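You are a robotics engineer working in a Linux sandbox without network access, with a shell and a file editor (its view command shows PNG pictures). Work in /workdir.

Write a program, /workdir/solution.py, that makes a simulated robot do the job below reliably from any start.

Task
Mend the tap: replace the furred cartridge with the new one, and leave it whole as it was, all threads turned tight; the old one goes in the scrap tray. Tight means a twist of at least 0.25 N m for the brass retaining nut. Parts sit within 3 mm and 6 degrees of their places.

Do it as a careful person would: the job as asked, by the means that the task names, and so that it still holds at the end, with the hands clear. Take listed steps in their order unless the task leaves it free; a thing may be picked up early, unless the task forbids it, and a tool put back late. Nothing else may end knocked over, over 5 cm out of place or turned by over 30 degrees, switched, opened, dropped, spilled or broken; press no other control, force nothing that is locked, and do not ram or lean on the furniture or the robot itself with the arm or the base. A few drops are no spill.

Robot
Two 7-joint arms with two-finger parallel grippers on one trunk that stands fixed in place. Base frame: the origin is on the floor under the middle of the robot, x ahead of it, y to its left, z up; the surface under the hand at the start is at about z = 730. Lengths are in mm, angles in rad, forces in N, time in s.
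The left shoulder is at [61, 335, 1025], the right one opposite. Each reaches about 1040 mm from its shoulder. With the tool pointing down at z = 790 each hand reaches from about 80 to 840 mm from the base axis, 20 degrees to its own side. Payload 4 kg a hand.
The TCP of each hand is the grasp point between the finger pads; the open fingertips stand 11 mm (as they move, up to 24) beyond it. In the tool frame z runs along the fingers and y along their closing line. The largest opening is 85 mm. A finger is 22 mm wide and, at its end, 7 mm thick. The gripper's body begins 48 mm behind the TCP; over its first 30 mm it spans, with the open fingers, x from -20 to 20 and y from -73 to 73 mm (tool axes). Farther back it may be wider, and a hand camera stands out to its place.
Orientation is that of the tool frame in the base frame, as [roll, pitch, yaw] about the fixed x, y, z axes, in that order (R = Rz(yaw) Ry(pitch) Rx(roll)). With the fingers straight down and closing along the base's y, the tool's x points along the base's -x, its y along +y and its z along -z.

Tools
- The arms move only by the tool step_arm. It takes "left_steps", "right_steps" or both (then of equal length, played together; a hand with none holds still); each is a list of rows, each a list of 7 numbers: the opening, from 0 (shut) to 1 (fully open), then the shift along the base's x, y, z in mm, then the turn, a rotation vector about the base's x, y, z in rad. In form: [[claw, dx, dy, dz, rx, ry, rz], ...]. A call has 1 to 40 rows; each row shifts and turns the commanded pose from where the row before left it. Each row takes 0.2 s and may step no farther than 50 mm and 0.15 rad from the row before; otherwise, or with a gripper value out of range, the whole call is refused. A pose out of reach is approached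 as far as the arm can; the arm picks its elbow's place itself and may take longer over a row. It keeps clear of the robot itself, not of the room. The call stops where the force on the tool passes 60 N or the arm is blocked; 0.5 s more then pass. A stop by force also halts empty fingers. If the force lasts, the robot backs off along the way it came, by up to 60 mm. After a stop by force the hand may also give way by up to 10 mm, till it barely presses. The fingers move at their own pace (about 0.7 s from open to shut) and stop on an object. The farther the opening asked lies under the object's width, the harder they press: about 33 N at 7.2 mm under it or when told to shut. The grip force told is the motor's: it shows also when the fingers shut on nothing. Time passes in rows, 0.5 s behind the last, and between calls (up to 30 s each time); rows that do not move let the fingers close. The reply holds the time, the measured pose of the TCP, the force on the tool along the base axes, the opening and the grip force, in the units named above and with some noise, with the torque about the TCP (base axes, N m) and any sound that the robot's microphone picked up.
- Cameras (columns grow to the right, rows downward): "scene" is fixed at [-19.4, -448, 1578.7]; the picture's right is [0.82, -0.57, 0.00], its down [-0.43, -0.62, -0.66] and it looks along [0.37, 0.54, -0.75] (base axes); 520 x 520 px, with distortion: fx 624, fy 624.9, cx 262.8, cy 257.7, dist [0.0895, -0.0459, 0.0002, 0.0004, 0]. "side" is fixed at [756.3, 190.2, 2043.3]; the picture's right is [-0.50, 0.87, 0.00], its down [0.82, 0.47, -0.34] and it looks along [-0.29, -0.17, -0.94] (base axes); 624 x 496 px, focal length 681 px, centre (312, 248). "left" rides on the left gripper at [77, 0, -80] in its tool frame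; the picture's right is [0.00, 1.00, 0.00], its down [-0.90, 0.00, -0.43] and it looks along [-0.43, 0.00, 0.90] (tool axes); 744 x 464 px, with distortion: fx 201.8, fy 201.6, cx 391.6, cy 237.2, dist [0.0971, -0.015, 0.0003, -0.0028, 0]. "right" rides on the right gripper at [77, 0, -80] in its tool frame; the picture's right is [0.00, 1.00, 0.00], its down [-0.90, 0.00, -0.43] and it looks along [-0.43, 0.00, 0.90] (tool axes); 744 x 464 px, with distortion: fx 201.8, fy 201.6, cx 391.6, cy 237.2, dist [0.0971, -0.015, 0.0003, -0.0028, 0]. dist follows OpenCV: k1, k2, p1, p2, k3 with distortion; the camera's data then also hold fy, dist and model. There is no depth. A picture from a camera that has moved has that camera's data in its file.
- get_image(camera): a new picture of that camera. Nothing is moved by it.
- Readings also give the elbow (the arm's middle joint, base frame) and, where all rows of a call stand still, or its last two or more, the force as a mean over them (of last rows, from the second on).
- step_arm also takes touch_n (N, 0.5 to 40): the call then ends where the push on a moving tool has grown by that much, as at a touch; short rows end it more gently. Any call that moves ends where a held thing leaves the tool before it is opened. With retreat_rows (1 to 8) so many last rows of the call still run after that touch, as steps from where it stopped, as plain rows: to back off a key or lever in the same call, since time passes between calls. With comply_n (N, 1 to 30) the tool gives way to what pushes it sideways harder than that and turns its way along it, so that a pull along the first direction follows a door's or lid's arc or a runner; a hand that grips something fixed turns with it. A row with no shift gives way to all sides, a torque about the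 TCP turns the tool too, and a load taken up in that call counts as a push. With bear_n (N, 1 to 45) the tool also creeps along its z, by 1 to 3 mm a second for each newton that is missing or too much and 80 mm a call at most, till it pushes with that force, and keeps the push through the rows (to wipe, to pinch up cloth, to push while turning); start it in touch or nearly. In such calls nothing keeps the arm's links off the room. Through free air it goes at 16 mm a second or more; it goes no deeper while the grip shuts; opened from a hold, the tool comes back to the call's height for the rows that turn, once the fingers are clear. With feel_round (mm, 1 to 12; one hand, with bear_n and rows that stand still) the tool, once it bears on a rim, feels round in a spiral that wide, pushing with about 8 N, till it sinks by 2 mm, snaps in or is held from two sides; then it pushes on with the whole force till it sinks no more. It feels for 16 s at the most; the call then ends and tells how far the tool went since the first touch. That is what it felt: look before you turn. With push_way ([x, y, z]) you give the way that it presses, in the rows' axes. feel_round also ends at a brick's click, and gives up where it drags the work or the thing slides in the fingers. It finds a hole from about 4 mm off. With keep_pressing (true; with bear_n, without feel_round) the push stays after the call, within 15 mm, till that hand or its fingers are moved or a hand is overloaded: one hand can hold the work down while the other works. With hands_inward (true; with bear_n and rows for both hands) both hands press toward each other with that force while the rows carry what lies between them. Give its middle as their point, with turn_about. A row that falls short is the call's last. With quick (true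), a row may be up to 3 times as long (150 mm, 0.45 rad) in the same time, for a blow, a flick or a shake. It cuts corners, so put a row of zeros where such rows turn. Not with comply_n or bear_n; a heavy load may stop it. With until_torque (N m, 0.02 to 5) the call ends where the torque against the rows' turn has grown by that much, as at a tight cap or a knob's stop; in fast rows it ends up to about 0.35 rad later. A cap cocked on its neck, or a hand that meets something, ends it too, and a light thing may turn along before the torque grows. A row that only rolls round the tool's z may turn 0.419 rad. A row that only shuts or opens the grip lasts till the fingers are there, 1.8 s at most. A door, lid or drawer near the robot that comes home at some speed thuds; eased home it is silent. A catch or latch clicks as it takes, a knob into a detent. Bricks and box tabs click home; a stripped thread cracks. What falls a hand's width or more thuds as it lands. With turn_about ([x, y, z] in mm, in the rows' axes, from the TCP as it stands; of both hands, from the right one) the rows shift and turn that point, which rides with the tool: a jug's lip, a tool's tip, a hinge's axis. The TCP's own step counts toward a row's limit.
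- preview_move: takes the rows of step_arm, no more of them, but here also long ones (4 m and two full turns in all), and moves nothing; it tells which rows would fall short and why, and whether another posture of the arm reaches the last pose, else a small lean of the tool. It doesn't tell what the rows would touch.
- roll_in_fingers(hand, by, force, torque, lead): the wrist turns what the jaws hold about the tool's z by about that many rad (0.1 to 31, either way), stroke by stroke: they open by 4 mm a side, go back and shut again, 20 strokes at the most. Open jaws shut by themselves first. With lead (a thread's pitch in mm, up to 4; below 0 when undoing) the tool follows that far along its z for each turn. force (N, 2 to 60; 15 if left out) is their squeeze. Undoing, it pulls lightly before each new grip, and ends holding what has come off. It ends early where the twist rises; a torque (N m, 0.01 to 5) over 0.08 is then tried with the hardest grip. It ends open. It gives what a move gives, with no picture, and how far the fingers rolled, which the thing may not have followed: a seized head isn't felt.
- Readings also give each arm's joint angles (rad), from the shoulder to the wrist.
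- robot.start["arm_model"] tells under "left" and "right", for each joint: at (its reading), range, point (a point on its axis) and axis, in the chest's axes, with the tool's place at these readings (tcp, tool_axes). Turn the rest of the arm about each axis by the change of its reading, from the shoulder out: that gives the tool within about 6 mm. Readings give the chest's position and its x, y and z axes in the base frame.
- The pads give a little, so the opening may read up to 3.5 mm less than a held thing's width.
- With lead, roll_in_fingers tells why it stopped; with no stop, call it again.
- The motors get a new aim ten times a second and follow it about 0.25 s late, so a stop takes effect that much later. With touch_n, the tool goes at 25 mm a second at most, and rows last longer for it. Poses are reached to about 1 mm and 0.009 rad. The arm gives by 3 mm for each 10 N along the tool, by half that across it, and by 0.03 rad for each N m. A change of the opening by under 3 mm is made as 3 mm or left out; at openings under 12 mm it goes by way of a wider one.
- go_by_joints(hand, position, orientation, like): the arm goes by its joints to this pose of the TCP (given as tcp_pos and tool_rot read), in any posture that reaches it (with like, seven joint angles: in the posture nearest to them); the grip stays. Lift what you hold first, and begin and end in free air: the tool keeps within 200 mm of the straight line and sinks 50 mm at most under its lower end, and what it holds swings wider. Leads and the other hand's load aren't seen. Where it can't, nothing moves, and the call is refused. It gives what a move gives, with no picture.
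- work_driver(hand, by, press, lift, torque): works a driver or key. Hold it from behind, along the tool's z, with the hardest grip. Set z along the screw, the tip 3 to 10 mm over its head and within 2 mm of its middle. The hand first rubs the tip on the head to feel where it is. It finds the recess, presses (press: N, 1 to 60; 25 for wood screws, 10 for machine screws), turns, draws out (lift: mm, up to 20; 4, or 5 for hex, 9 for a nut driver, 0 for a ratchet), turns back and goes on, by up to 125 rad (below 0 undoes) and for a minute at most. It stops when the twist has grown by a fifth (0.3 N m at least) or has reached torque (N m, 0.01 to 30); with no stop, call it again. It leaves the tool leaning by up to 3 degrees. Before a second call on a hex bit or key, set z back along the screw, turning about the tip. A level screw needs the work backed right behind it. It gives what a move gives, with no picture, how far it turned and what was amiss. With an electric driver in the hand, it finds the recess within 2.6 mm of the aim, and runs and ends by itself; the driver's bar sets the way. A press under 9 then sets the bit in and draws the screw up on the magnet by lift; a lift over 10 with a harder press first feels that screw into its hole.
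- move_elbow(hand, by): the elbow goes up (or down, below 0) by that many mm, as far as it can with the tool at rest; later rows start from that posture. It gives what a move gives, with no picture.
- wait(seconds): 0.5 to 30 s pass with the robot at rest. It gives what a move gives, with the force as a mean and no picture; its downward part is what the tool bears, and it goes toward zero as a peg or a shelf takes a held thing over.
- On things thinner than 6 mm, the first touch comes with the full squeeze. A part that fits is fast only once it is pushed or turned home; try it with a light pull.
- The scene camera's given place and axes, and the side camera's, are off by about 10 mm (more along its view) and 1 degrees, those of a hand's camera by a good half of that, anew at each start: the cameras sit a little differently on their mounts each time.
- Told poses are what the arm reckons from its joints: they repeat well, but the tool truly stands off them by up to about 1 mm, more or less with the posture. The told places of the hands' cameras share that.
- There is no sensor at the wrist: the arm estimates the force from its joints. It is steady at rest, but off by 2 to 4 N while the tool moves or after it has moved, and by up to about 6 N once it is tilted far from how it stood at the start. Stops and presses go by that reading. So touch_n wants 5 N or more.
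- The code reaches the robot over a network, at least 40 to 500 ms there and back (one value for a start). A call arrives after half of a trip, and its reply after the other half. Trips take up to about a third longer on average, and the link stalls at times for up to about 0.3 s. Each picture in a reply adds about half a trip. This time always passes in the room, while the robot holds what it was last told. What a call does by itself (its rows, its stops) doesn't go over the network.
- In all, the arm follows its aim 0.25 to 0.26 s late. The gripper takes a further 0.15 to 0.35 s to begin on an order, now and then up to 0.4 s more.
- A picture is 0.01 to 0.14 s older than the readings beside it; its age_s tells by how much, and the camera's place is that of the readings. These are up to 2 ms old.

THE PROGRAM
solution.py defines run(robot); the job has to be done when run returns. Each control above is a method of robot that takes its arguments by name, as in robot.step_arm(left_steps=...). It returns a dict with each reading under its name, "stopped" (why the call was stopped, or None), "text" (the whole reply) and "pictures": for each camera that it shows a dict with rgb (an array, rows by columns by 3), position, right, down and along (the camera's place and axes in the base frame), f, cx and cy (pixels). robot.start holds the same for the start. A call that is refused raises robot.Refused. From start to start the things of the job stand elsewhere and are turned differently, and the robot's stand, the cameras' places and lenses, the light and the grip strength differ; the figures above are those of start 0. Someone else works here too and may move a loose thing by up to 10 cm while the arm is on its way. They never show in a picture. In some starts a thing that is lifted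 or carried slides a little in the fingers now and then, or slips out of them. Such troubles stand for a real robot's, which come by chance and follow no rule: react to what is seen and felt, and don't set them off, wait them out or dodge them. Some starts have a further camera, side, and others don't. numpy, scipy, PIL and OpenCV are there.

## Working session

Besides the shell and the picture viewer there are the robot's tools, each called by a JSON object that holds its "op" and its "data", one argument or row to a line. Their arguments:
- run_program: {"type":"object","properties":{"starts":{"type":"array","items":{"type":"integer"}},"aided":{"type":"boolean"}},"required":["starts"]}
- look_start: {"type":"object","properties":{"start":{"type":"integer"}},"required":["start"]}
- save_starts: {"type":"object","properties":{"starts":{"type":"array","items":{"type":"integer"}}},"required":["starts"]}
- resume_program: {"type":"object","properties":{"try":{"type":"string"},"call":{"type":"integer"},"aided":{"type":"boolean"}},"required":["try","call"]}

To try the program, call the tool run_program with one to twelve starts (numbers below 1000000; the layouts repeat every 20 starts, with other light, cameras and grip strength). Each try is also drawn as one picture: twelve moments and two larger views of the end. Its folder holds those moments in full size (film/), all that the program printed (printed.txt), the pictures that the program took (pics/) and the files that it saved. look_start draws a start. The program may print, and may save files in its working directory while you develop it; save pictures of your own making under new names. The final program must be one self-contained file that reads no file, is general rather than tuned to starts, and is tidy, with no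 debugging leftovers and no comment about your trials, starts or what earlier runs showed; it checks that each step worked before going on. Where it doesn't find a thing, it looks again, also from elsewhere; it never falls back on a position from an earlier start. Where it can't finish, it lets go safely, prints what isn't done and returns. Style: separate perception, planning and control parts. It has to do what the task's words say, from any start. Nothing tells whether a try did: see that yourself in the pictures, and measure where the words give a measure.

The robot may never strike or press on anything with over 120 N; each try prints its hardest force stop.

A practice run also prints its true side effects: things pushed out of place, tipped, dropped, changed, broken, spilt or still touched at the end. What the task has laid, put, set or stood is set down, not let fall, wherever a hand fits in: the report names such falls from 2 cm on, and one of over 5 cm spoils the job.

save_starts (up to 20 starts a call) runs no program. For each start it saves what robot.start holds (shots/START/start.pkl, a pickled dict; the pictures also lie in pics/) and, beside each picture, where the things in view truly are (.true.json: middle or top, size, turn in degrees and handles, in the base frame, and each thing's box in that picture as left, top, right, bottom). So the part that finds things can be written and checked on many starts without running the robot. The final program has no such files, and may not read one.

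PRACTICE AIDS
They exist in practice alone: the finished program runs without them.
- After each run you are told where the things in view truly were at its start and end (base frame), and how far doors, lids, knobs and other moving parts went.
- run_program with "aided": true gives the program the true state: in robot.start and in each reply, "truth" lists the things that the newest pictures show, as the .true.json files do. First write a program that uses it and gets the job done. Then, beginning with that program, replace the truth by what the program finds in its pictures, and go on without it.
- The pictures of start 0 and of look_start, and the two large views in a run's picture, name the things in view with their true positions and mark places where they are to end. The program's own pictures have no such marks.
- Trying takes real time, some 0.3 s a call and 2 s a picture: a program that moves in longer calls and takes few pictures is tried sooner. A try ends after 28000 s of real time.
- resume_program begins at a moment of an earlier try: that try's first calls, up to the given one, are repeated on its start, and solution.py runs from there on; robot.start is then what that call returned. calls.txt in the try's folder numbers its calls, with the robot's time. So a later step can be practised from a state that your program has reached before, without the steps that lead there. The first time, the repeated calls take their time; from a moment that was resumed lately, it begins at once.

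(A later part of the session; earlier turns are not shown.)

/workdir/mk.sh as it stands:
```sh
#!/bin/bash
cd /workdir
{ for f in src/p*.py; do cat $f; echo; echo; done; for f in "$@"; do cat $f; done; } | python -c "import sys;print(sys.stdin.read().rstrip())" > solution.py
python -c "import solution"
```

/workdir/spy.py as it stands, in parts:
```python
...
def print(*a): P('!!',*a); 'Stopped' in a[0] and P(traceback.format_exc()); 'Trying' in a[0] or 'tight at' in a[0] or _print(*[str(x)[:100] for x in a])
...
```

{"op": "run_program", "data": {
  "starts": [1230,1224,1225,1226,1227,1228,1229,1231,1232,1233,1234,1235]
}}

```text
start 1230: the program ran to its end; ended at 728 s after 438 calls; force stops 0; side effects: none; picture: runs/059_start1230/film.png
truly, at the start (base frame, mm): new cartridge middle [417.0, 271.0, 777.0], turned 142.0 degrees; chrome dome cover middle [581.0, -20.0, 845.0], turned -90.0 degrees; chrome tap lever middle [550.0, -20.0, 881.0], turned -90.0 degrees; scrap tray top [609.0, -295.0, 734.0], turned -89.0 degrees; spares board middle [478.0, 246.0, 734.0], turned -69.0 degrees; mixer tap body middle [565.0, -20.0, 783.0], turned -90.0 degrees; scrap tray middle [609.0, -295.0, 744.0], turned -89.0 degrees
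truly, at the end (base frame, mm): new cartridge middle [580.0, -20.0, 841.0], turned 144.0 degrees; chrome dome cover middle [581.0, -20.0, 845.0], turned -92.0 degrees; chrome tap lever middle [549.0, -20.0, 881.0], turned -89.0 degrees; furred cartridge middle [609.0, -295.0, 773.0], turned -90.0 degrees; scrap tray top [609.0, -295.0, 734.0], turned -89.0 degrees; spares board middle [478.0, 246.0, 734.0], turned -69.0 degrees; scrap tray middle [609.0, -295.0, 744.0], turned -89.0 degrees
The nut is tight at 0.80 N m.
The tap is mended.

start 1224: the program ran to its end; ended at 1716 s after 929 calls; force stops 0; side effects: none; picture: runs/059_start1224/film.png
truly, at the start (base frame, mm): new cartridge middle [465.0, 298.0, 769.0], turned 154.0 degrees; chrome dome cover middle [631.0, -70.0, 845.0], turned -90.0 degrees; chrome tap lever middle [600.0, -70.0, 881.0], turned -90.0 degrees; scrap tray top [513.0, -376.0, 734.0], turned -56.0 degrees; spares board middle [543.0, 157.0, 734.0], turned -80.0 degrees; mixer tap body middle [615.0, -70.0, 783.0], turned -90.0 degrees; scrap tray middle [513.0, -376.0, 744.0], turned -56.0 degrees
truly, at the end (base frame, mm): new cartridge middle [631.0, -70.0, 841.0], turned 157.0 degrees; brass retaining nut middle [631.0, -70.0, 838.0], turned -5.0 degrees; chrome dome cover middle [631.0, -70.0, 845.0], turned -85.0 degrees; chrome tap lever middle [600.0, -69.0, 881.0], turned -92.0 degrees; furred cartridge middle [514.0, -377.0, 773.0], turned -90.0 degrees; scrap tray top [513.0, -376.0, 734.0], turned -56.0 degrees; scrap tray middle [513.0, -376.0, 744.0], turned -56.0 degrees; spares board middle [543.0, 157.0, 734.0], turned -80.0 degrees; mixer tap body middle [615.0, -70.0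, 783.0], turned -91.0 degrees
Trying again: the right hand did not arrive (stopped in row 4 (right hand): the force on the tool changed by as much as was asked; the commanded pose now lies on the row's line, as far along as the tool got)
The nut is tight at 0.64 N m.
Trying again: the dome cover does not go onto the tap
Trying again: the dome cover does not go onto the tap
The tap is mended.

start 1225: the program ran to its end; ended at 783 s after 470 calls; force stops 0; side effects: none; picture: runs/059_start1225/film.png
truly, at the start (base frame, mm): new cartridge middle [537.0, 193.0, 747.0], turned 104.0 degrees; chrome dome cover middle [531.0, -70.0, 845.0], turned -90.0 degrees; chrome tap lever middle [500.0, -70.0, 881.0], turned -90.0 degrees; scrap tray top [531.0, -312.0, 734.0], turned -123.0 degrees; scrap tray middle [531.0, -312.0, 744.0], turned -123.0 degrees; mixer tap body middle [515.0, -70.0, 783.0], turned -90.0 degrees; spares board middle [424.0, 217.0, 734.0], turned -78.0 degrees
truly, at the end (base frame, mm): new cartridge middle [531.0, -69.0, 841.0], turned 108.0 degrees; chrome dome cover middle [531.0, -70.0, 845.0], turned -89.0 degrees; chrome tap lever middle [500.0, -70.0, 881.0], turned -89.0 degrees; furred cartridge middle [531.0, -312.0, 773.0], turned -89.0 degrees; scrap tray top [531.0, -312.0, 734.0], turned -123.0 degrees; scrap tray middle [531.0, -312.0, 744.0], turned -123.0 degrees; spares board middle [424.0, 217.0, 734.0], turned -78.0 degrees; mixer tap body middle [515.0, -70.0, 783.0], turned -90.0 degrees
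The nut is tight at 0.91 N m.
The tap is mended.

start 1226: the program ran to its end; ended at 802 s after 432 calls; force stops 0; side effects: none; picture: runs/059_start1226/film.png
truly, at the start (base frame, mm): new cartridge middle [419.0, 389.0, 769.0], turned -72.0 degrees; chrome dome cover middle [431.0, -20.0, 845.0], turned -90.0 degrees; chrome tap lever middle [400.0, -20.0, 881.0], turned -90.0 degrees; scrap tray top [303.0, -336.0, 734.0], turned -86.0 degrees; spares board middle [401.0, 287.0, 734.0], turned -105.0 degrees; mixer tap body middle [415.0, -20.0, 783.0], turned -90.0 degrees; mixer tap leaflet middle [719.0, -121.0, 863.0], turned -82.0 degrees; scrap tray middle [303.0, -336.0, 744.0], turned -86.0 degrees
truly, at the end (base frame, mm): new cartridge middle [431.0, -20.0, 841.0], turned -72.0 degrees; chrome dome cover middle [431.0, -20.0, 845.0], turned -89.0 degrees; chrome tap lever middle [399.0, -20.0, 881.0], turned -90.0 degrees; furred cartridge middle [303.0, -337.0, 773.0], turned 151.0 degrees; scrap tray top [303.0, -336.0, 734.0], turned -86.0 degrees; spares board middle [401.0, 287.0, 734.0], turned -105.0 degrees; scrap tray middle [303.0, -336.0, 744.0], turned -86.0 degrees; mixer tap leaflet middle [719.0, -121.0, 863.0], turned -82.0 degrees
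The nut is tight at 0.78 N m.
The tap is mended.

start 1227: the program ran to its end; ended at 782 s after 465 calls; force stops 0; side effects: none; picture: runs/059_start1227/film.png
truly, at the start (base frame, mm): new cartridge middle [374.0, 402.0, 777.0], turned -66.0 degrees; chrome dome cover middle [481.0, 80.0, 845.0], turned -90.0 degrees; chrome tap lever middle [450.0, 80.0, 881.0], turned -90.0 degrees; scrap tray top [387.0, -233.0, 734.0], turned -97.0 degrees; mixer tap body middle [465.0, 80.0, 783.0], turned -90.0 degrees; scrap tray middle [387.0, -233.0, 744.0], turned -97.0 degrees; spares board middle [406.0, 396.0, 734.0], turned -100.0 degrees
truly, at the end (base frame, mm): new cartridge middle [482.0, 80.0, 841.0], turned -68.0 degrees; red limiter ring middle [481.0, 80.0, 855.0], turned -97.0 degrees; chrome dome cover middle [481.0, 80.0, 845.0], turned -91.0 degrees; chrome tap lever middle [450.0, 80.0, 881.0], turned -90.0 degrees; furred cartridge middle [389.0, -233.0, 773.0], turned -90.0 degrees; scrap tray top [387.0, -233.0, 734.0], turned -97.0 degrees; spares board middle [406.0, 396.0, 734.0], turned -100.0 degrees; scrap tray middle [387.0, -233.0, 744.0], turned -97.0 degrees; mixer tap body middle [465.0, 80.0, 783.0], turned -90.0 degrees; mixer tap leaflet middle [781.0, 145.0, 863.0], turned -100.0 degrees
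Trying again: the right hand did not arrive (stopped in row 14 (right hand): the held thing left the tool; the commanded pose is now the measured one)
The nut is tight at 0.39 N m.
The tap is mended.

start 1228: the program ran to its end; ended at 737 s after 436 calls; force stops 0; side effects: none; picture: runs/059_start1228/film.png
truly, at the start (base frame, mm): new cartridge middle [576.0, 320.0, 769.0], turned -19.0 degrees; chrome dome cover middle [531.0, 80.0, 845.0], turned -90.0 degrees; chrome tap lever middle [500.0, 80.0, 881.0], turned -90.0 degrees; scrap tray top [465.0, -201.0, 734.0], turned -54.0 degrees; spares board middle [455.0, 322.0, 734.0], turned -63.0 degrees; scrap tray middle [465.0, -201.0, 744.0], turned -54.0 degrees; mixer tap body middle [515.0, 80.0, 783.0], turned -90.0 degrees
truly, at the end (base frame, mm): new cartridge middle [531.0, 80.0, 841.0], turned -19.0 degrees; red limiter ring middle [531.0, 80.0, 855.0], turned -90.0 degrees; chrome dome cover middle [531.0, 80.0, 845.0], turned -86.0 degrees; chrome tap lever middle [500.0, 81.0, 881.0], turned -91.0 degrees; furred cartridge middle [466.0, -200.0, 773.0], turned -90.0 degrees; scrap tray top [465.0, -201.0, 734.0], turned -54.0 degrees; spares board middle [455.0, 322.0, 734.0], turned -63.0 degrees; scrap tray middle [465.0, -201.0, 744.0], turned -54.0 degrees; mixer tap body middle [515.0, 80.0, 783.0], turned -90.0 degrees
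The nut is tight at 0.65 N m.
The tap is mended.

start 1229: the program ran to its end; ended at 868 s after 433 calls; force stops 0; side effects: none; picture: runs/059_start1229/film.png
truly, at the start (base frame, mm): new cartridge middle [373.0, 127.0, 769.0], turned -105.0 degrees; chrome dome cover middle [531.0, -120.0, 845.0], turned -90.0 degrees; chrome tap lever middle [500.0, -120.0, 881.0], turned -90.0 degrees; scrap tray top [549.0, -430.0, 734.0], turned -100.0 degrees; mixer tap body middle [515.0, -120.0, 783.0], turned -90.0 degrees; spares board middle [513.0, 153.0, 734.0], turned -68.0 degrees; scrap tray middle [549.0, -430.0, 744.0], turned -100.0 degrees
truly, at the end (base frame, mm): new cartridge middle [532.0, -120.0, 841.0], turned -105.0 degrees; red limiter ring middle [531.0, -120.0, 855.0], turned -93.0 degrees; brass retaining nut middle [531.0, -120.0, 838.0], turned -120.0 degrees; chrome dome cover middle [531.0, -120.0, 845.0], turned -120.0 degrees; chrome tap lever middle [500.0, -120.0, 881.0], turned -90.0 degrees; furred cartridge middle [550.0, -429.0, 773.0], turned -90.0 degrees; scrap tray top [549.0, -430.0, 734.0], turned -100.0 degrees; scrap tray middle [549.0, -430.0, 744.0], turned -100.0 degrees; mixer tap body middle [515.0, -120.0, 783.0], turned -90.0 degrees; spares board middle [513.0, 153.0, 734.0], turned -68.0 degrees
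The nut is tight at 0.77 N m.
The tap is mended.

start 1231: the program ran to its end; ended at 713 s after 446 calls; force stops 0; side effects: none; picture: runs/059_start1231/film.png
truly, at the start (base frame, mm): new cartridge middle [308.0, 319.0, 769.0], turned -158.0 degrees; chrome dome cover middle [481.0, -20.0, 845.0], turned -90.0 degrees; chrome tap lever middle [450.0, -20.0, 881.0], turned -90.0 degrees; scrap tray top [337.0, -271.0, 734.0], turned -76.0 degrees; spares board middle [509.0, 208.0, 734.0], turned -91.0 degrees; mixer tap leaflet middle [734.0, -117.0, 863.0], turned -83.0 degrees; mixer tap body middle [465.0, -20.0, 783.0], turned -90.0 degrees; scrap tray middle [337.0, -271.0, 744.0], turned -76.0 degrees
truly, at the end (base frame, mm): new cartridge middle [481.0, -20.0, 841.0], turned -159.0 degrees; chrome dome cover middle [481.0, -20.0, 845.0], turned -96.0 degrees; chrome tap lever middle [449.0, -20.0, 881.0], turned -90.0 degrees; furred cartridge middle [338.0, -271.0, 773.0], turned -89.0 degrees; scrap tray top [337.0, -271.0, 734.0], turned -76.0 degrees; spares board middle [509.0, 208.0, 734.0], turned -91.0 degrees; scrap tray middle [337.0, -271.0, 744.0], turned -76.0 degrees; mixer tap leaflet middle [734.0, -117.0, 863.0], turned -83.0 degrees
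The nut is tight at 0.42 N m.
The tap is mended.

start 1232: the program ran to its end; ended at 795 s after 508 calls; force stops 0; side effects: none; picture: runs/059_start1232/film.png
truly, at the start (base frame, mm): new cartridge middle [667.0, 298.0, 769.0], turned 144.0 degrees; chrome dome cover middle [631.0, 30.0, 845.0], turned -90.0 degrees; chrome tap lever middle [600.0, 30.0, 881.0], turned -90.0 degrees; scrap tray top [542.0, -301.0, 734.0], turned -91.0 degrees; scrap tray middle [542.0, -301.0, 744.0], turned -91.0 degrees; spares board middle [479.0, 292.0, 734.0], turned -87.0 degrees; mixer tap body middle [615.0, 30.0, 783.0], turned -90.0 degrees
truly, at the end (base frame, mm): new cartridge middle [632.0, 30.0, 841.0], turned 156.0 degrees; chrome dome cover middle [631.0, 30.0, 845.0], turned -84.0 degrees; chrome tap lever middle [600.0, 30.0, 881.0], turned -90.0 degrees; furred cartridge middle [545.0, -301.0, 773.0], turned -90.0 degrees; scrap tray top [542.0, -301.0, 734.0], turned -91.0 degrees; spares board middle [479.0, 292.0, 734.0], turned -87.0 degrees; scrap tray middle [542.0, -301.0, 744.0], turned -91.0 degrees
Trying again: the new cartridge does not go onto the tap
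The nut is tight at 0.59 N m.
The tap is mended.

start 1233: the program ran to its end; ended at 783 s after 452 calls; force stops 0; side effects: none; picture: runs/059_start1233/film.png
truly, at the start (base frame, mm): new cartridge middle [534.0, 270.0, 769.0], turned 174.0 degrees; chrome dome cover middle [481.0, -120.0, 845.0], turned -90.0 degrees; chrome tap lever middle [450.0, -120.0, 881.0], turned -90.0 degrees; scrap tray top [439.0, -395.0, 734.0], turned -100.0 degrees; scrap tray middle [439.0, -395.0, 744.0], turned -100.0 degrees; mixer tap body middle [465.0, -120.0, 783.0], turned -90.0 degrees; spares board middle [410.0, 215.0, 734.0], turned -57.0 degrees; mixer tap leaflet middle [775.0, -188.0, 863.0], turned -99.0 degrees
truly, at the end (base frame, mm): new cartridge middle [480.0, -117.0, 841.0], turned 168.0 degrees; chrome dome cover middle [480.0, -117.0, 845.0], turned -58.0 degrees; chrome tap lever middle [449.0, -115.0, 881.0], turned -93.0 degrees; furred cartridge middle [439.0, -393.0, 773.0], turned -89.0 degrees; scrap tray top [439.0, -395.0, 734.0], turned -100.0 degrees; scrap tray middle [439.0, -395.0, 744.0], turned -100.0 degrees; spares board middle [410.0, 215.0, 734.0], turned -57.0 degrees; mixer tap body middle [464.0, -116.0, 783.0], turned -95.0 degrees; mixer tap leaflet middle [775.0, -188.0, 863.0], turned -99.0 degrees
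Trying again: the fingers shut to 0.0 mm on the pressure ring
The nut is tight at 0.39 N m.
The tap is mended.

start 1234: the program ran to its end; ended at 868 s after 475 calls; force stops 0; side effects: none; picture: runs/059_start1234/film.png
truly, at the start (base frame, mm): new cartridge middle [381.0, 110.0, 777.0], turned -8.0 degrees; chrome dome cover middle [481.0, -120.0, 845.0], turned -90.0 degrees; chrome tap lever middle [450.0, -120.0, 881.0], turned -90.0 degrees; scrap tray top [500.0, -426.0, 734.0], turned -83.0 degrees; spares board middle [400.0, 140.0, 734.0], turned -116.0 degrees; scrap tray middle [500.0, -426.0, 744.0], turned -83.0 degrees; mixer tap body middle [465.0, -120.0, 783.0], turned -90.0 degrees; mixer tap leaflet middle [763.0, -134.0, 863.0], turned -93.0 degrees
truly, at the end (base frame, mm): new cartridge middle [481.0, -119.0, 841.0], turned -9.0 degrees; chrome dome cover middle [481.0, -120.0, 845.0], turned -119.0 degrees; chrome tap lever middle [450.0, -120.0, 881.0], turned -89.0 degrees; furred cartridge middle [501.0, -425.0, 773.0], turned -90.0 degrees; scrap tray top [500.0, -426.0, 734.0], turned -83.0 degrees; scrap tray middle [500.0, -426.0, 744.0], turned -83.0 degrees; mixer tap body middle [465.0, -120.0, 783.0], turned -90.0 degrees; spares board middle [400.0, 140.0, 734.0], turned -116.0 degrees; mixer tap leaflet middle [763.0, -134.0, 863.0], turned -93.0 degrees
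Trying again: the left hand did not arrive (None)
The nut is tight at 0.72 N m.
The tap is mended.

start 1235: the program ran to its end; ended at 732 s after 449 calls; force stops 0; side effects: none; picture: runs/059_start1235/film.png
truly, at the start (base frame, mm): new cartridge middle [456.0, 155.0, 747.0], turned 159.0 degrees; chrome dome cover middle [531.0, -70.0, 845.0], turned -90.0 degrees; chrome tap lever middle [500.0, -70.0, 881.0], turned -90.0 degrees; scrap tray top [391.0, -339.0, 734.0], turned -77.0 degrees; scrap tray middle [391.0, -339.0, 744.0], turned -77.0 degrees; mixer tap body middle [515.0, -70.0, 783.0], turned -90.0 degrees; spares board middle [468.0, 264.0, 734.0], turned -111.0 degrees
truly, at the end (base frame, mm): new cartridge middle [531.0, -69.0, 841.0], turned -49.0 degrees; chrome dome cover middle [530.0, -69.0, 845.0], turned -89.0 degrees; chrome tap lever middle [499.0, -69.0, 881.0], turned -90.0 degrees; furred cartridge middle [392.0, -339.0, 773.0], turned -89.0 degrees; scrap tray top [391.0, -339.0, 734.0], turned -77.0 degrees; spares board middle [468.0, 264.0, 734.0], turned -111.0 degrees; scrap tray middle [391.0, -339.0, 744.0], turned -77.0 degrees; mixer tap body middle [515.0, -69.0, 783.0], turned -89.0 degrees
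The nut is tight at 0.43 N m.
The tap is mended.
```

```bash
cd /workdir && cp solution.py final_c.py; cat runs/059_start1224/printed.txt | cut -c1-150; ls runs/059_start1224/pics | grep png | sed 's/.png//;s/_right/R/;s/_left/L/' | tr '\n' ' '; cat > mp.py <<'E'
import sys,glob
from PIL import Image,ImageDraw
d,lo,hi=sys.argv[1],int(sys.argv[2]),int(sys.argv[3]); cols=int(sys.argv[4]) if len(sys.argv)>4 else 6
fs=[f for f in sorted(glob.glob(d+'/pics/*.png'),key=lambda f:int(f.split('/')[-1].split('_')[0])) if lo<=int(f.split('/')[-1].split('_')[0])<=hi]
w=1800//cols; M=Image.new('RGB',(w*cols,w*((len(fs)+cols-1)//cols)))
for i,f in enumerate(fs):
    im=Image.open(f).convert('RGB').crop((261,90,521,350)).resize((w,w),Image.LANCZOS); ImageDraw.Draw(im).text((3,3),f.split('/')[-1],fill=(255,255,0)); M.paste(im,(i%cols*w,i//cols*w))
M.save('mp.png'); print(len(fs),M.size)
E
python mp.py runs/059_start1224 380 640 6
```

```text
Trying again: the right hand did not arrive (stopped in row 4 (right hand): the force on the tool changed by as much as was asked; the commanded pose 
The nut is tight at 0.64 N m.
Trying again: the dome cover does not go onto the tap
Trying again: the dome cover does not go onto the tap
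The tap is mended.
000L 000R 000_scene 000_side 006R 008R 012L 014L 021L 034R 041R 057R 064R 070R 082L 091L 101L 107L 113R 120R 124R 129R 133R 139R 195R 200R 204R 210R 213R 219R 222R 230R 234R 239R 245L 251L 254L 260L 265R 272R 276R 288R 292R 298R 301R 315R 318R 325R 328R 346R 372L 376R 381L 386R 392R 396R 410R 425R 441R 456R 468R 528R 531R 537R 540R 554R 557R 563R 566R 585R 598R 611R 622R 644R 663R 683R 702R 704R 706R 709R 717R 720R 734R 748R 764R 777R 794R 812R 831R 853R 855R 857R 860R 867R 870R 885R 897R 916R 948R 951R 957R 960R 984R 986R 21 (1800, 1200)
```

View /workdir/mp.png

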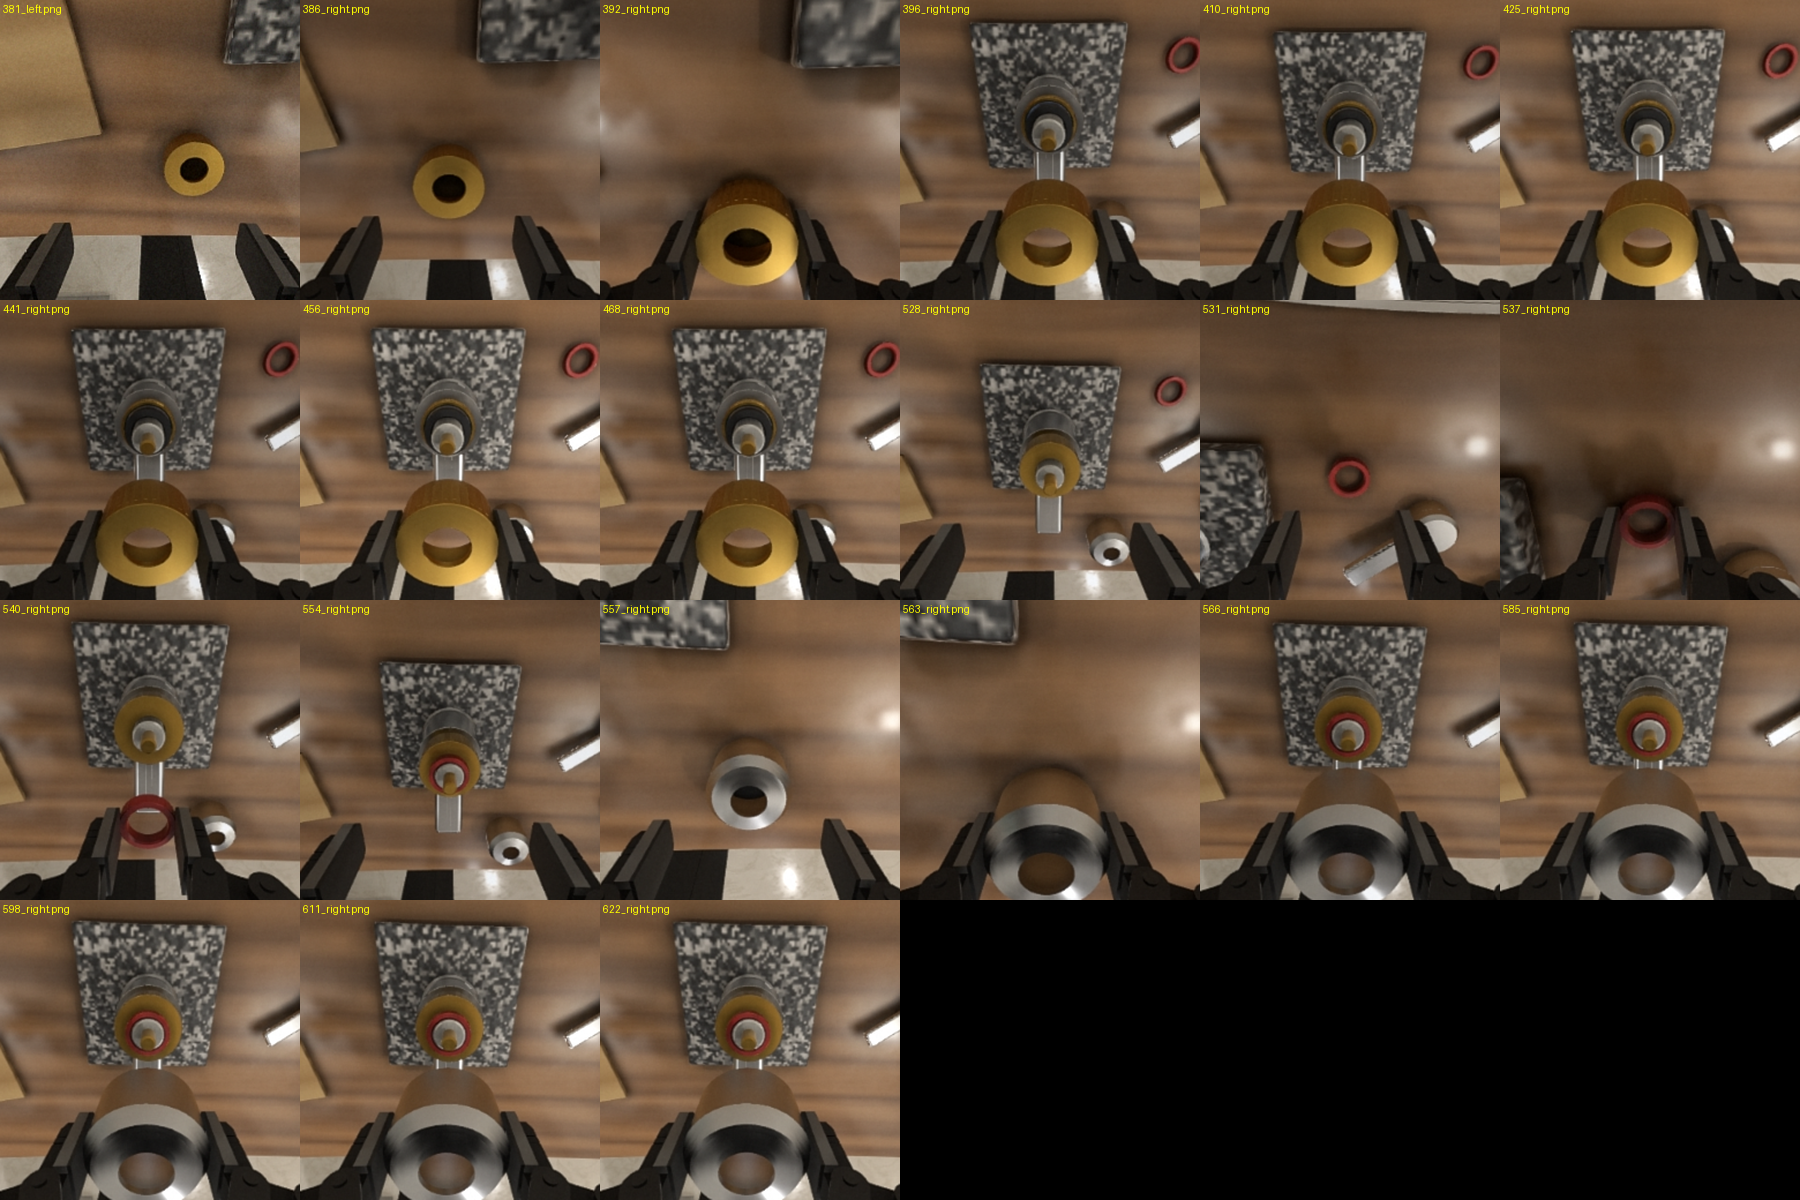

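```bash
cd /workdir && cat spy.py; cat lg.py; ./mk.sh spy.py
```

```text
import pickle,time,traceback,sys
LOG=[]; T={}; OUT=[]
TN={LEVER:'chrome tap lever',DOME:'chrome dome cover',LIMITER:'red limiter ring',NUT:'brass retaining nut',PRESSURE_RING:'black pressure ring',OLD:'furred cartridge',NEW:'new cartridge',TAP:'mixer tap body',TRAY:'scrap tray',BOARD:'spares board'}
def P(*a): OUT.append(' '.join(str(x) for x in a))
def where():
    f=sys._getframe(2); n=[]
    while f:
        if f.f_code.co_qualname.startswith('Job.') and '<' not in f.f_code.co_qualname: n.append(f.f_code.co_name)
        f=f.f_back
    return '/'.join(n[::-1][1:] or n)
class Spy:
    def __init__(s,robot): s.r=robot; s.start=robot.start; s.Refused=robot.Refused; s.last=robot.start; s.n=0; s.note(robot.start,'start')
    def note(s,r,tag):
        for t in r.get('truth') or []:
            if 'centre' in t: T[t['name']]=t
        LOG.append((tag,{k:v for k,v in r.items() if k!='text'}))
    def __getattr__(s,n):
        def f(**kw):
            s.n+=1; tag=where()
            r=dict(HOOK(s,n,kw,tag) or getattr(s.r,n)(**kw))
            if n=='get_image': r['reading']={k:v for k,v in s.last.items() if k!='pictures'}; s.note(r,'pic '+tag); P('  #%d pic%d'%(s.n,sum(t.startswith('pic') for t,_ in LOG)-1),tag)
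            elif n=='preview_move':
                if 'fall short' in r['text']: P('  #%d preview'%s.n,r['text'][:200])
            else:
                s.last=r; s.note(r,tag); h=kw.get('hand') or ('left' if 'left_steps' in kw else 'right')
                P('  #%d t%.0f'%(s.n,r['time_s']),tag,h[0],r[h+'_tcp_pos'],'F',r[h+'_ft_force'],'Tz',r[h+'_wrist_torque'][2],'op',r[h+'_opening'],(r['stopped'] or '')[28:70],r.get('heard') or '','REACH' if 'out of reach' in r['text'] else '')
            return r
        return f
def HOOK(s,n,kw,tag): pass
def terr(thing,body):
    t=T.get(TN[thing]); p=thing.shape.points
    return '' if not t else 'err %s tilt %.0f/%s'%(np.round(body.pose.outward((p.min(0)+p.max(0))/2)-t['centre'],1),np.degrees(body.tilt()),t['tilt'])
def wrapm(cls,name,after):
    old=getattr(cls,name)
    def new(self,*a,**k):
        t=time.process_time(); r=old(self,*a,**k); after(self,r,time.process_time()-t,*a); return r
    setattr(cls,name,new)
LAST=[None]
_fit=fit
def fit(*a,**k): m=_fit(*a,**k); LAST.append(m); del LAST[:-9]; return m
ms=lambda m:'m%.2f(e%.2f w%.2f c%.2f s%.2f)'%(m.merit,m.edges,m.worst,m.colours,m.share)
wrapm(Scene,'follow',lambda s,r,t,th,v:P('* follow',th.name,r,ms(LAST[-2] if th is TAP else LAST[-1]),terr(th,s.bodies[th]),'%.0fs'%t))
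wrapm(Scene,'search',lambda s,r,t,th,*a:P('* search',th.name,[ms(m)+' '+str(np.round(m.body.middle())) for m in r[:1]],terr(th,r[0].body) if r else '','%.0fs'%t))
wrapm(Scene,'examine',lambda s,r,t,th,*a:P('* examine',th.name,r,LAST[-1] and ms(LAST[-1]),terr(th,s.bodies[th]) if r else ''))
wrapm(Scene,'held',lambda s,r,t,th,b,v,h:P('* held',th.name,ms(LAST[-8]),'->',ms(r),'moved',np.round(r.body.middle()-b.middle(),1),'%.1fdeg'%np.degrees(np.linalg.norm(turn_between(b.pose.rot,r.body.pose.rot))),terr(th,r.body)))
wrapm(Scene,'is_seated',lambda s,r,t,th,v:P('* seated',th.name,r,ms(LAST[-1]),np.round(LAST[-1].body.pose.pos-s.seat(th).pos,1),T.get(TN[th],{}).get('foot_top_z')))
wrapm(Job,'choose',lambda s,r,t,th,*a:P('* plan',th.name,r[0].arm.hand,np.round(r[0].pick.pos),np.round(np.r_[yaw_and_swing(r[0].pick.rot)][:3],2),'->',np.round(r[0].put.pose.pos),'%.0f'%np.degrees(r[0].put.tilt()),r[0].final,'drag'*(not r[0].width),'handover'*bool(r[0].sequel),'%.1fs'%t))
wrapm(Scene,'refine',lambda s,r,t,th,b,*a:sys._getframe(2).f_code.co_name=='take' and P('* gripped',th.name,'True',ms(r),terr(th,r.body),'moved',np.round(r.body.middle()-b.middle(),1)))
_print=print
def print(*a): P('!!',*a); 'Stopped' in a[0] and P(traceback.format_exc()); 'Trying' in a[0] or 'tight at' in a[0] or _print(*[str(x)[:100] for x in a])
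_run=run
def run(robot):
    try: _run(Spy(robot))
    except Exception: P(traceback.format_exc()); _print(traceback.format_exc()[-300:])
    P('cpu',time.process_time())
    pickle.dump(LOG,open('log.pkl','wb')); open('out.txt','w').write('\n'.join(OUT))
import pickle,numpy as np,cv2
def pics(run):
    L=pickle.load(open(f'/workdir/runs/{run}/log.pkl','rb'))
    out=[]
    for tag,r in L:
        if tag.startswith('pic '):
            cam=list(r['pictures'])[0]
            out.append(dict(tag=tag[4:],cam=cam,pic=r['pictures'][cam],reading=r.get('reading'),truth={t['name']:t for t in r.get('truth') or [] if 'centre' in t},r=r))
    return out
def sheet(ims,nc,path='/workdir/view/a.png',tags=None,sc=1):
    ims=[cv2.resize(np.ascontiguousarray(i),None,fx=sc,fy=sc,interpolation=cv2.INTER_CUBIC) for i in ims]
    if tags:
        for i,t in zip(ims,tags): cv2.putText(i,t,(3,13),0,0.45,(255,255,0),1)
    while len(ims)%nc: ims.append(ims[0]*0)
    cv2.imwrite(path,np.vstack([np.hstack(ims[i:i+nc]) for i in range(0,len(ims),nc)])[:,:,::-1])
```

{"op": "run_program", "data": {
  "starts": [1224,1232,1234],
  "aided": true
}}

```text
start 1224: the program ran to its end; ended at 2088 s after 1093 calls; force stops 0; side effects: none; picture: runs/060_start1224/film.png
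truly, at the start (base frame, mm): new cartridge middle [465.0, 298.0, 769.0], turned 154.0 degrees; chrome dome cover middle [631.0, -70.0, 845.0], turned -90.0 degrees; chrome tap lever middle [600.0, -70.0, 881.0], turned -90.0 degrees; scrap tray top [513.0, -376.0, 734.0], turned -56.0 degrees; spares board middle [543.0, 157.0, 734.0], turned -80.0 degrees; mixer tap body middle [615.0, -70.0, 783.0], turned -90.0 degrees; scrap tray middle [513.0, -376.0, 744.0], turned -56.0 degrees
truly, at the end (base frame, mm): new cartridge middle [632.0, -70.0, 841.0], turned 157.0 degrees; brass retaining nut middle [632.0, -70.0, 838.0], turned 179.0 degrees; chrome dome cover middle [632.0, -70.0, 845.0], turned -89.0 degrees; chrome tap lever middle [600.0, -70.0, 881.0], turned -90.0 degrees; furred cartridge middle [514.0, -375.0, 773.0], turned -90.0 degrees; scrap tray top [513.0, -376.0, 734.0], turned -56.0 degrees; scrap tray middle [513.0, -376.0, 744.0], turned -56.0 degrees; spares board middle [543.0, 157.0, 734.0], turned -80.0 degrees; mixer tap body middle [616.0, -70.0, 783.0], turned -90.0 degrees
The tap is mended.

start 1232: the program ran to its end; ended at 671 s after 432 calls; force stops 0; side effects: none; picture: runs/060_start1232/film.png
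truly, at the start (base frame, mm): new cartridge middle [667.0, 298.0, 769.0], turned 144.0 degrees; chrome dome cover middle [631.0, 30.0, 845.0], turned -90.0 degrees; chrome tap lever middle [600.0, 30.0, 881.0], turned -90.0 degrees; scrap tray top [542.0, -301.0, 734.0], turned -91.0 degrees; scrap tray middle [542.0, -301.0, 744.0], turned -91.0 degrees; spares board middle [479.0, 292.0, 734.0], turned -87.0 degrees; mixer tap body middle [615.0, 30.0, 783.0], turned -90.0 degrees
truly, at the end (base frame, mm): new cartridge middle [632.0, 30.0, 841.0], turned 144.0 degrees; chrome dome cover middle [631.0, 30.0, 845.0], turned -91.0 degrees; chrome tap lever middle [600.0, 31.0, 881.0], turned -91.0 degrees; furred cartridge middle [546.0, -301.0, 773.0], turned -90.0 degrees; scrap tray top [542.0, -301.0, 734.0], turned -91.0 degrees; spares board middle [479.0, 292.0, 734.0], turned -87.0 degrees; scrap tray middle [542.0, -301.0, 744.0], turned -91.0 degrees
The tap is mended.

start 1234: the program ran to its end; ended at 755 s after 444 calls; force stops 0; side effects: none; picture: runs/060_start1234/film.png
truly, at the start (base frame, mm): new cartridge middle [381.0, 110.0, 777.0], turned -8.0 degrees; chrome dome cover middle [481.0, -120.0, 845.0], turned -90.0 degrees; chrome tap lever middle [450.0, -120.0, 881.0], turned -90.0 degrees; scrap tray top [500.0, -426.0, 734.0], turned -83.0 degrees; spares board middle [400.0, 140.0, 734.0], turned -116.0 degrees; scrap tray middle [500.0, -426.0, 744.0], turned -83.0 degrees; mixer tap body middle [465.0, -120.0, 783.0], turned -90.0 degrees; mixer tap leaflet middle [763.0, -134.0, 863.0], turned -93.0 degrees
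truly, at the end (base frame, mm): new cartridge middle [481.0, -120.0, 841.0], turned -9.0 degrees; red limiter ring middle [481.0, -121.0, 855.0], turned -90.0 degrees; brass retaining nut middle [481.0, -120.0, 838.0], turned -125.0 degrees; chrome dome cover middle [481.0, -120.0, 845.0], turned -120.0 degrees; chrome tap lever middle [449.0, -120.0, 881.0], turned -91.0 degrees; furred cartridge middle [501.0, -426.0, 773.0], turned -89.0 degrees; scrap tray top [501.0, -426.0, 734.0], turned -83.0 degrees; scrap tray middle [501.0, -426.0, 744.0], turned -83.0 degrees; mixer tap body middle [465.0, -120.0, 783.0], turned -90.0 degrees; spares board middle [400.0, 140.0, 734.0], turned -116.0 degrees; mixer tap leaflet middle [763.0, -134.0, 863.0], turned -93.0 degrees
The tap is mended.
```

```bash
cd /workdir; grep -n '!!' runs/060_start1224/out.txt | cut -c1-160; grep '^\* \(held\|follow tap\|gripped\|seated\)' runs/060_start1224/out.txt | cut -c1-170 | sed -n '14,75p'
```

```text
203:!! Trying again: the nut does not come off
398:!! Trying again: the right hand did not arrive (stopped in row 3 (right hand): the force on the tool changed by as much as was asked; the commanded pose now
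495:!! Trying again: the right hand did not arrive (stopped in row 3 (right hand): the force on the tool changed by as much as was asked; the commanded pose now
594:!! The nut is tight at 0.55 N m.
765:!! Trying again: the right hand did not arrive (None)
928:!! Trying again: the dome cover does not go onto the tap
1095:!! Trying again: the dome cover does not go onto the tap
1255:!! The tap is mended.
* gripped retaining nut True m0.52(e0.52 w0.50 c0.85 s0.79) err [ 0.8 -2.  -0.6] tilt 0/0 moved [ 0.3 -0.2  0. ]
* held retaining nut m0.61(e0.61 w0.50 c0.72 s1.00) -> m0.73(e0.73 w0.64 c0.74 s1.00) moved [-1.8 -0.  -2.3] 0.9deg err [-1.2 -1.3 -2.1] tilt 1/0
* follow tap True m0.44(e0.44 w0.45 c0.76 s2.40) err [-0.4 -1.3 -0.5] tilt 0/0 0s
* gripped pressure ring True m0.31(e0.31 w0.30 c0.83 s0.68) err [ 0.2 -2.4 -0.3] tilt 0/0 moved [ 0.4 -1.1  0. ]
* held pressure ring m0.47(e0.55 w0.36 c0.75 s0.96) -> m0.47(e0.55 w0.36 c0.75 s0.96) moved [ 0.   0.  -0.9] 0.0deg err [-0.2 -1.7 -0.6] tilt 0/0
* follow tap True m0.44(e0.44 w0.45 c0.76 s2.33) err [-0.  -1.7 -0.5] tilt 0/0 0s
* gripped furred cartridge True m0.32(e0.35 w0.34 c0.53 s0.55) err [ 2.2 -1.8  0.5] tilt 0/0 moved [ 0.9 -0.1  0. ]
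* held furred cartridge m0.37(e0.37 w0.29 c0.50 s0.89) -> m0.51(e0.51 w0.47 c0.57 s0.88) moved [-2.3 -0.  -1.7] 0.7deg err [-0.7 -0.9 -1.4] tilt 1/0
* gripped new cartridge True m0.46(e0.46 w0.50 c0.57 s0.88) err [-0.9 -0.  -0.5] tilt 0/0 moved [-0.2  0.5  0. ]
* held new cartridge m0.47(e0.47 w0.50 c0.68 s0.88) -> m0.47(e0.47 w0.50 c0.68 s0.88) moved [0. 0. 0.] 0.0deg err [-0.3  0.4  0.5] tilt 0/0
* gripped new cartridge True m0.40(e0.40 w0.42 c0.64 s0.88) err [ 0.8 -2.4 -0.5] tilt 0/0 moved [-0.4 -0.2  0. ]
* held new cartridge m0.37(e0.37 w0.36 c0.71 s0.87) -> m0.37(e0.37 w0.36 c0.71 s0.87) moved [ 0.  0. -1.] 0.0deg err [ 0.8 -1.4 -0.6] tilt 0/0
* follow tap True m0.33(e0.33 w0.35 c0.69 s1.74) err [-0.6 -1.6 -0.5] tilt 0/0 0s
* follow tap True m0.45(e0.45 w0.45 c0.76 s2.34) err [-0.2 -1.3 -0.5] tilt 0/0 0s
* seated new cartridge True m0.46(e0.46 w0.38 c0.71 s0.70) [ 0.   0.  -0.7] [802.0, 881.0]
* gripped pressure ring True m0.44(e0.50 w0.34 c0.75 s0.99) err [ 0.  -1.4 -0.2] tilt 0/0 moved [0.7 0.3 0. ]
* held pressure ring m0.52(e0.56 w0.40 c0.83 s1.00) -> m0.52(e0.56 w0.40 c0.83 s1.00) moved [0.  0.  0.2] 0.0deg err [ 1.2 -1.5 -0.4] tilt 0/0
* follow tap True m0.39(e0.39 w0.36 c0.74 s2.28) err [-0.9 -1.3 -0.5] tilt 0/0 0s
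* follow tap True m0.45(e0.45 w0.44 c0.76 s2.43) err [-1.  -1.5 -0.5] tilt 0/0 0s
* seated pressure ring True m0.39(e0.39 w0.32 c0.75 s0.69) [0.  0.  0.7] [839.0, 847.0]
* gripped retaining nut True m0.58(e0.58 w0.53 c0.69 s1.00) err [ 0.1 -1.3 -0.8] tilt 0/0 moved [ 0.7 -0.1  0. ]
* held retaining nut m0.57(e0.57 w0.47 c0.88 s1.00) -> m0.75(e0.75 w0.71 c0.90 s1.00) moved [-1.9 -0.  -2.4] 0.9deg err [-0.8 -1.2 -2.8] tilt 1/0
* follow tap True m0.37(e0.37 w0.37 c0.65 s2.36) err [-0.9 -1.3 -0.5] tilt 0/0 0s
* gripped retaining nut True m0.61(e0.61 w0.55 c0.70 s1.00) err [ 0.7 -1.5 -0.8] tilt 0/0 moved [0.6 0.2 0. ]
* held retaining nut m0.59(e0.59 w0.48 c0.88 s1.00) -> m0.74(e0.74 w0.69 c0.90 s1.00) moved [-1.9  0.  -2.3] 0.9deg err [-0.9 -2.  -3.1] tilt 1/0
* follow tap True m0.35(e0.35 w0.34 c0.66 s2.37) err [-0.5 -2.1 -0.5] tilt 0/0 0s
* held retaining nut m0.72(e0.72 w0.67 c0.90 s1.00) -> m0.72(e0.72 w0.67 c0.90 s1.00) moved [0.  0.  0.3] 0.0deg err [-0.6 -1.6 -2.6] tilt 0/0
* follow tap True m0.36(e0.36 w0.38 c0.65 s2.37) err [-1.2 -1.5 -0.5] tilt 0/0 0s
* held retaining nut m0.71(e0.71 w0.66 c0.91 s1.00) -> m0.71(e0.71 w0.66 c0.91 s1.00) moved [0.  0.  0.1] 0.0deg err [-1.3 -1.2 -2.2] tilt 0/0
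* follow tap True m0.37(e0.37 w0.38 c0.66 s2.38) err [-1.3 -1.5 -0.5] tilt 0/0 0s
* held retaining nut m0.70(e0.70 w0.66 c0.91 s1.00) -> m0.70(e0.70 w0.66 c0.91 s1.00) moved [ 0.   0.  -0.1] 0.0deg err [-1.4 -1.1 -3.1] tilt 0/0
* follow tap True m0.37(e0.37 w0.39 c0.65 s2.38) err [-1.5 -1.2 -0.5] tilt 0/0 0s
* gripped retaining nut True m0.60(e0.60 w0.56 c0.72 s0.99) err [ 0.6 -2.2 -0.8] tilt 0/0 moved [ 0.6 -1.2  0. ]
* held retaining nut m0.56(e0.56 w0.46 c0.89 s1.00) -> m0.74(e0.74 w0.69 c0.91 s1.00) moved [-1.9  0.  -2.4] 0.9deg err [-0.1 -1.9 -2.8] tilt 1/0
* follow tap True m0.35(e0.35 w0.33 c0.66 s2.39) err [-0.1 -1.6 -0.5] tilt 0/0 0s
* follow tap True m0.46(e0.46 w0.44 c0.69 s2.31) err [-0.4 -1.4 -0.5] tilt 0/0 0s
* seated retaining nut True m0.40(e0.40 w0.39 c0.66 s0.86) [ 0.   0.  -1.5] [826.0, 851.0]
* gripped limiter ring True m0.38(e0.38 w0.30 c0.66 s1.00) err [ 0.8 -2.  -0.5] tilt 0/0 moved [ 0.9 -0.8  0. ]
* held limiter ring m0.43(e0.45 w0.33 c0.81 s1.00) -> m0.43(e0.45 w0.33 c0.81 s1.00) moved [0.  0.  0.1] 0.0deg err [ 2.2 -1.7  0.6] tilt 0/0
* follow tap True m0.41(e0.41 w0.40 c0.67 s2.12) err [-1.2 -1.1 -0.5] tilt 0/0 0s
* follow tap True m0.46(e0.46 w0.45 c0.68 s2.43) err [-0.5 -1.4 -0.5] tilt 0/0 0s
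* seated limiter ring True m0.45(e0.45 w0.46 c0.55 s0.77) [ 0.   0.  -0.6] [851.0, 860.0]
* gripped dome cover True m0.50(e0.61 w0.59 c0.33 s1.00) err [-1.6 -0.9 -1. ] tilt 0/0 moved [0.9 0.2 0. ]
* held dome cover m0.58(e0.61 w0.53 c0.38 s1.00) -> m0.67(e0.70 w0.62 c0.38 s1.00) moved [-1.1 -0.  -1.6] 0.0deg err [-1.2 -1.1 -2.7] tilt 0/0
* follow tap True m0.37(e0.37 w0.39 c0.63 s2.30) err [-1.1 -1.  -0.5] tilt 0/0 0s
* held dome cover m0.64(e0.69 w0.62 c0.37 s1.00) -> m0.64(e0.69 w0.62 c0.37 s1.00) moved [0. 0. 0.] 0.0deg err [-0.9 -0.9 -2.5] tilt 0/0
* follow tap True m0.37(e0.37 w0.40 c0.62 s2.30) err [-1.3 -1.  -0.5] tilt 0/0 0s
* held dome cover m0.66(e0.70 w0.63 c0.38 s1.00) -> m0.66(e0.70 w0.63 c0.38 s1.00) moved [0. 0. 0.] 0.0deg err [-1.2 -1.6 -2.5] tilt 0/0
* follow tap True m0.36(e0.36 w0.37 c0.63 s2.30) err [-1.3 -1.3 -0.5] tilt 0/0 0s
* held dome cover m0.67(e0.70 w0.63 c0.38 s1.00) -> m0.67(e0.70 w0.63 c0.38 s1.00) moved [0. 0. 0.] 0.0deg err [-0.8 -1.7 -1.9] tilt 0/0
* follow tap True m0.37(e0.37 w0.39 c0.63 s2.30) err [-1.3 -1.1 -0.5] tilt 0/0 0s
* held dome cover m0.64(e0.68 w0.61 c0.38 s1.00) -> m0.64(e0.68 w0.61 c0.38 s1.00) moved [ 0.   0.  -0.2] 0.0deg err [-0.8 -1.8 -2.2] tilt 0/0
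* follow tap True m0.37(e0.37 w0.39 c0.63 s2.30) err [-1.3 -1.1 -0.5] tilt 0/0 0s
* held dome cover m0.67(e0.69 w0.62 c0.39 s1.00) -> m0.67(e0.69 w0.62 c0.39 s1.00) moved [0. 0. 0.] 0.0deg err [-0.7 -1.9 -3.3] tilt 0/1
* follow tap True m0.36(e0.36 w0.38 c0.64 s2.30) err [-1.  -1.4 -0.5] tilt 0/0 0s
* held dome cover m0.67(e0.68 w0.62 c0.39 s1.00) -> m0.67(e0.68 w0.62 c0.39 s1.00) moved [0. 0. 0.] 0.0deg err [-1.  -1.7 -2.7] tilt 0/1
* follow tap True m0.38(e0.38 w0.40 c0.64 s2.30) err [-1.2 -1.2 -0.5] tilt 0/0 0s
* gripped dome cover True m0.50(e0.62 w0.59 c0.33 s1.00) err [-1.3 -1.3 -1. ] tilt 0/0 moved [-0.3  0.1  0. ]
* held dome cover m0.59(e0.61 w0.53 c0.39 s1.00) -> m0.69(e0.71 w0.63 c0.39 s1.00) moved [-1.2 -0.  -1.6] 0.0deg err [ 0.  -1.  -2.5] tilt 0/0
* follow tap True m0.38(e0.38 w0.41 c0.63 s2.29) err [-0.6 -1.2 -0.5] tilt 0/0 0s
* held dome cover m0.67(e0.71 w0.63 c0.38 s1.00) -> m0.67(e0.71 w0.63 c0.38 s1.00) moved [0. 0. 0.] 0.0deg err [-1.7 -1.7 -2.4] tilt 0/0
* follow tap True m0.37(e0.37 w0.40 c0.63 s2.30) err [-1.3 -1.1 -0.5] tilt 0/0 0s
```

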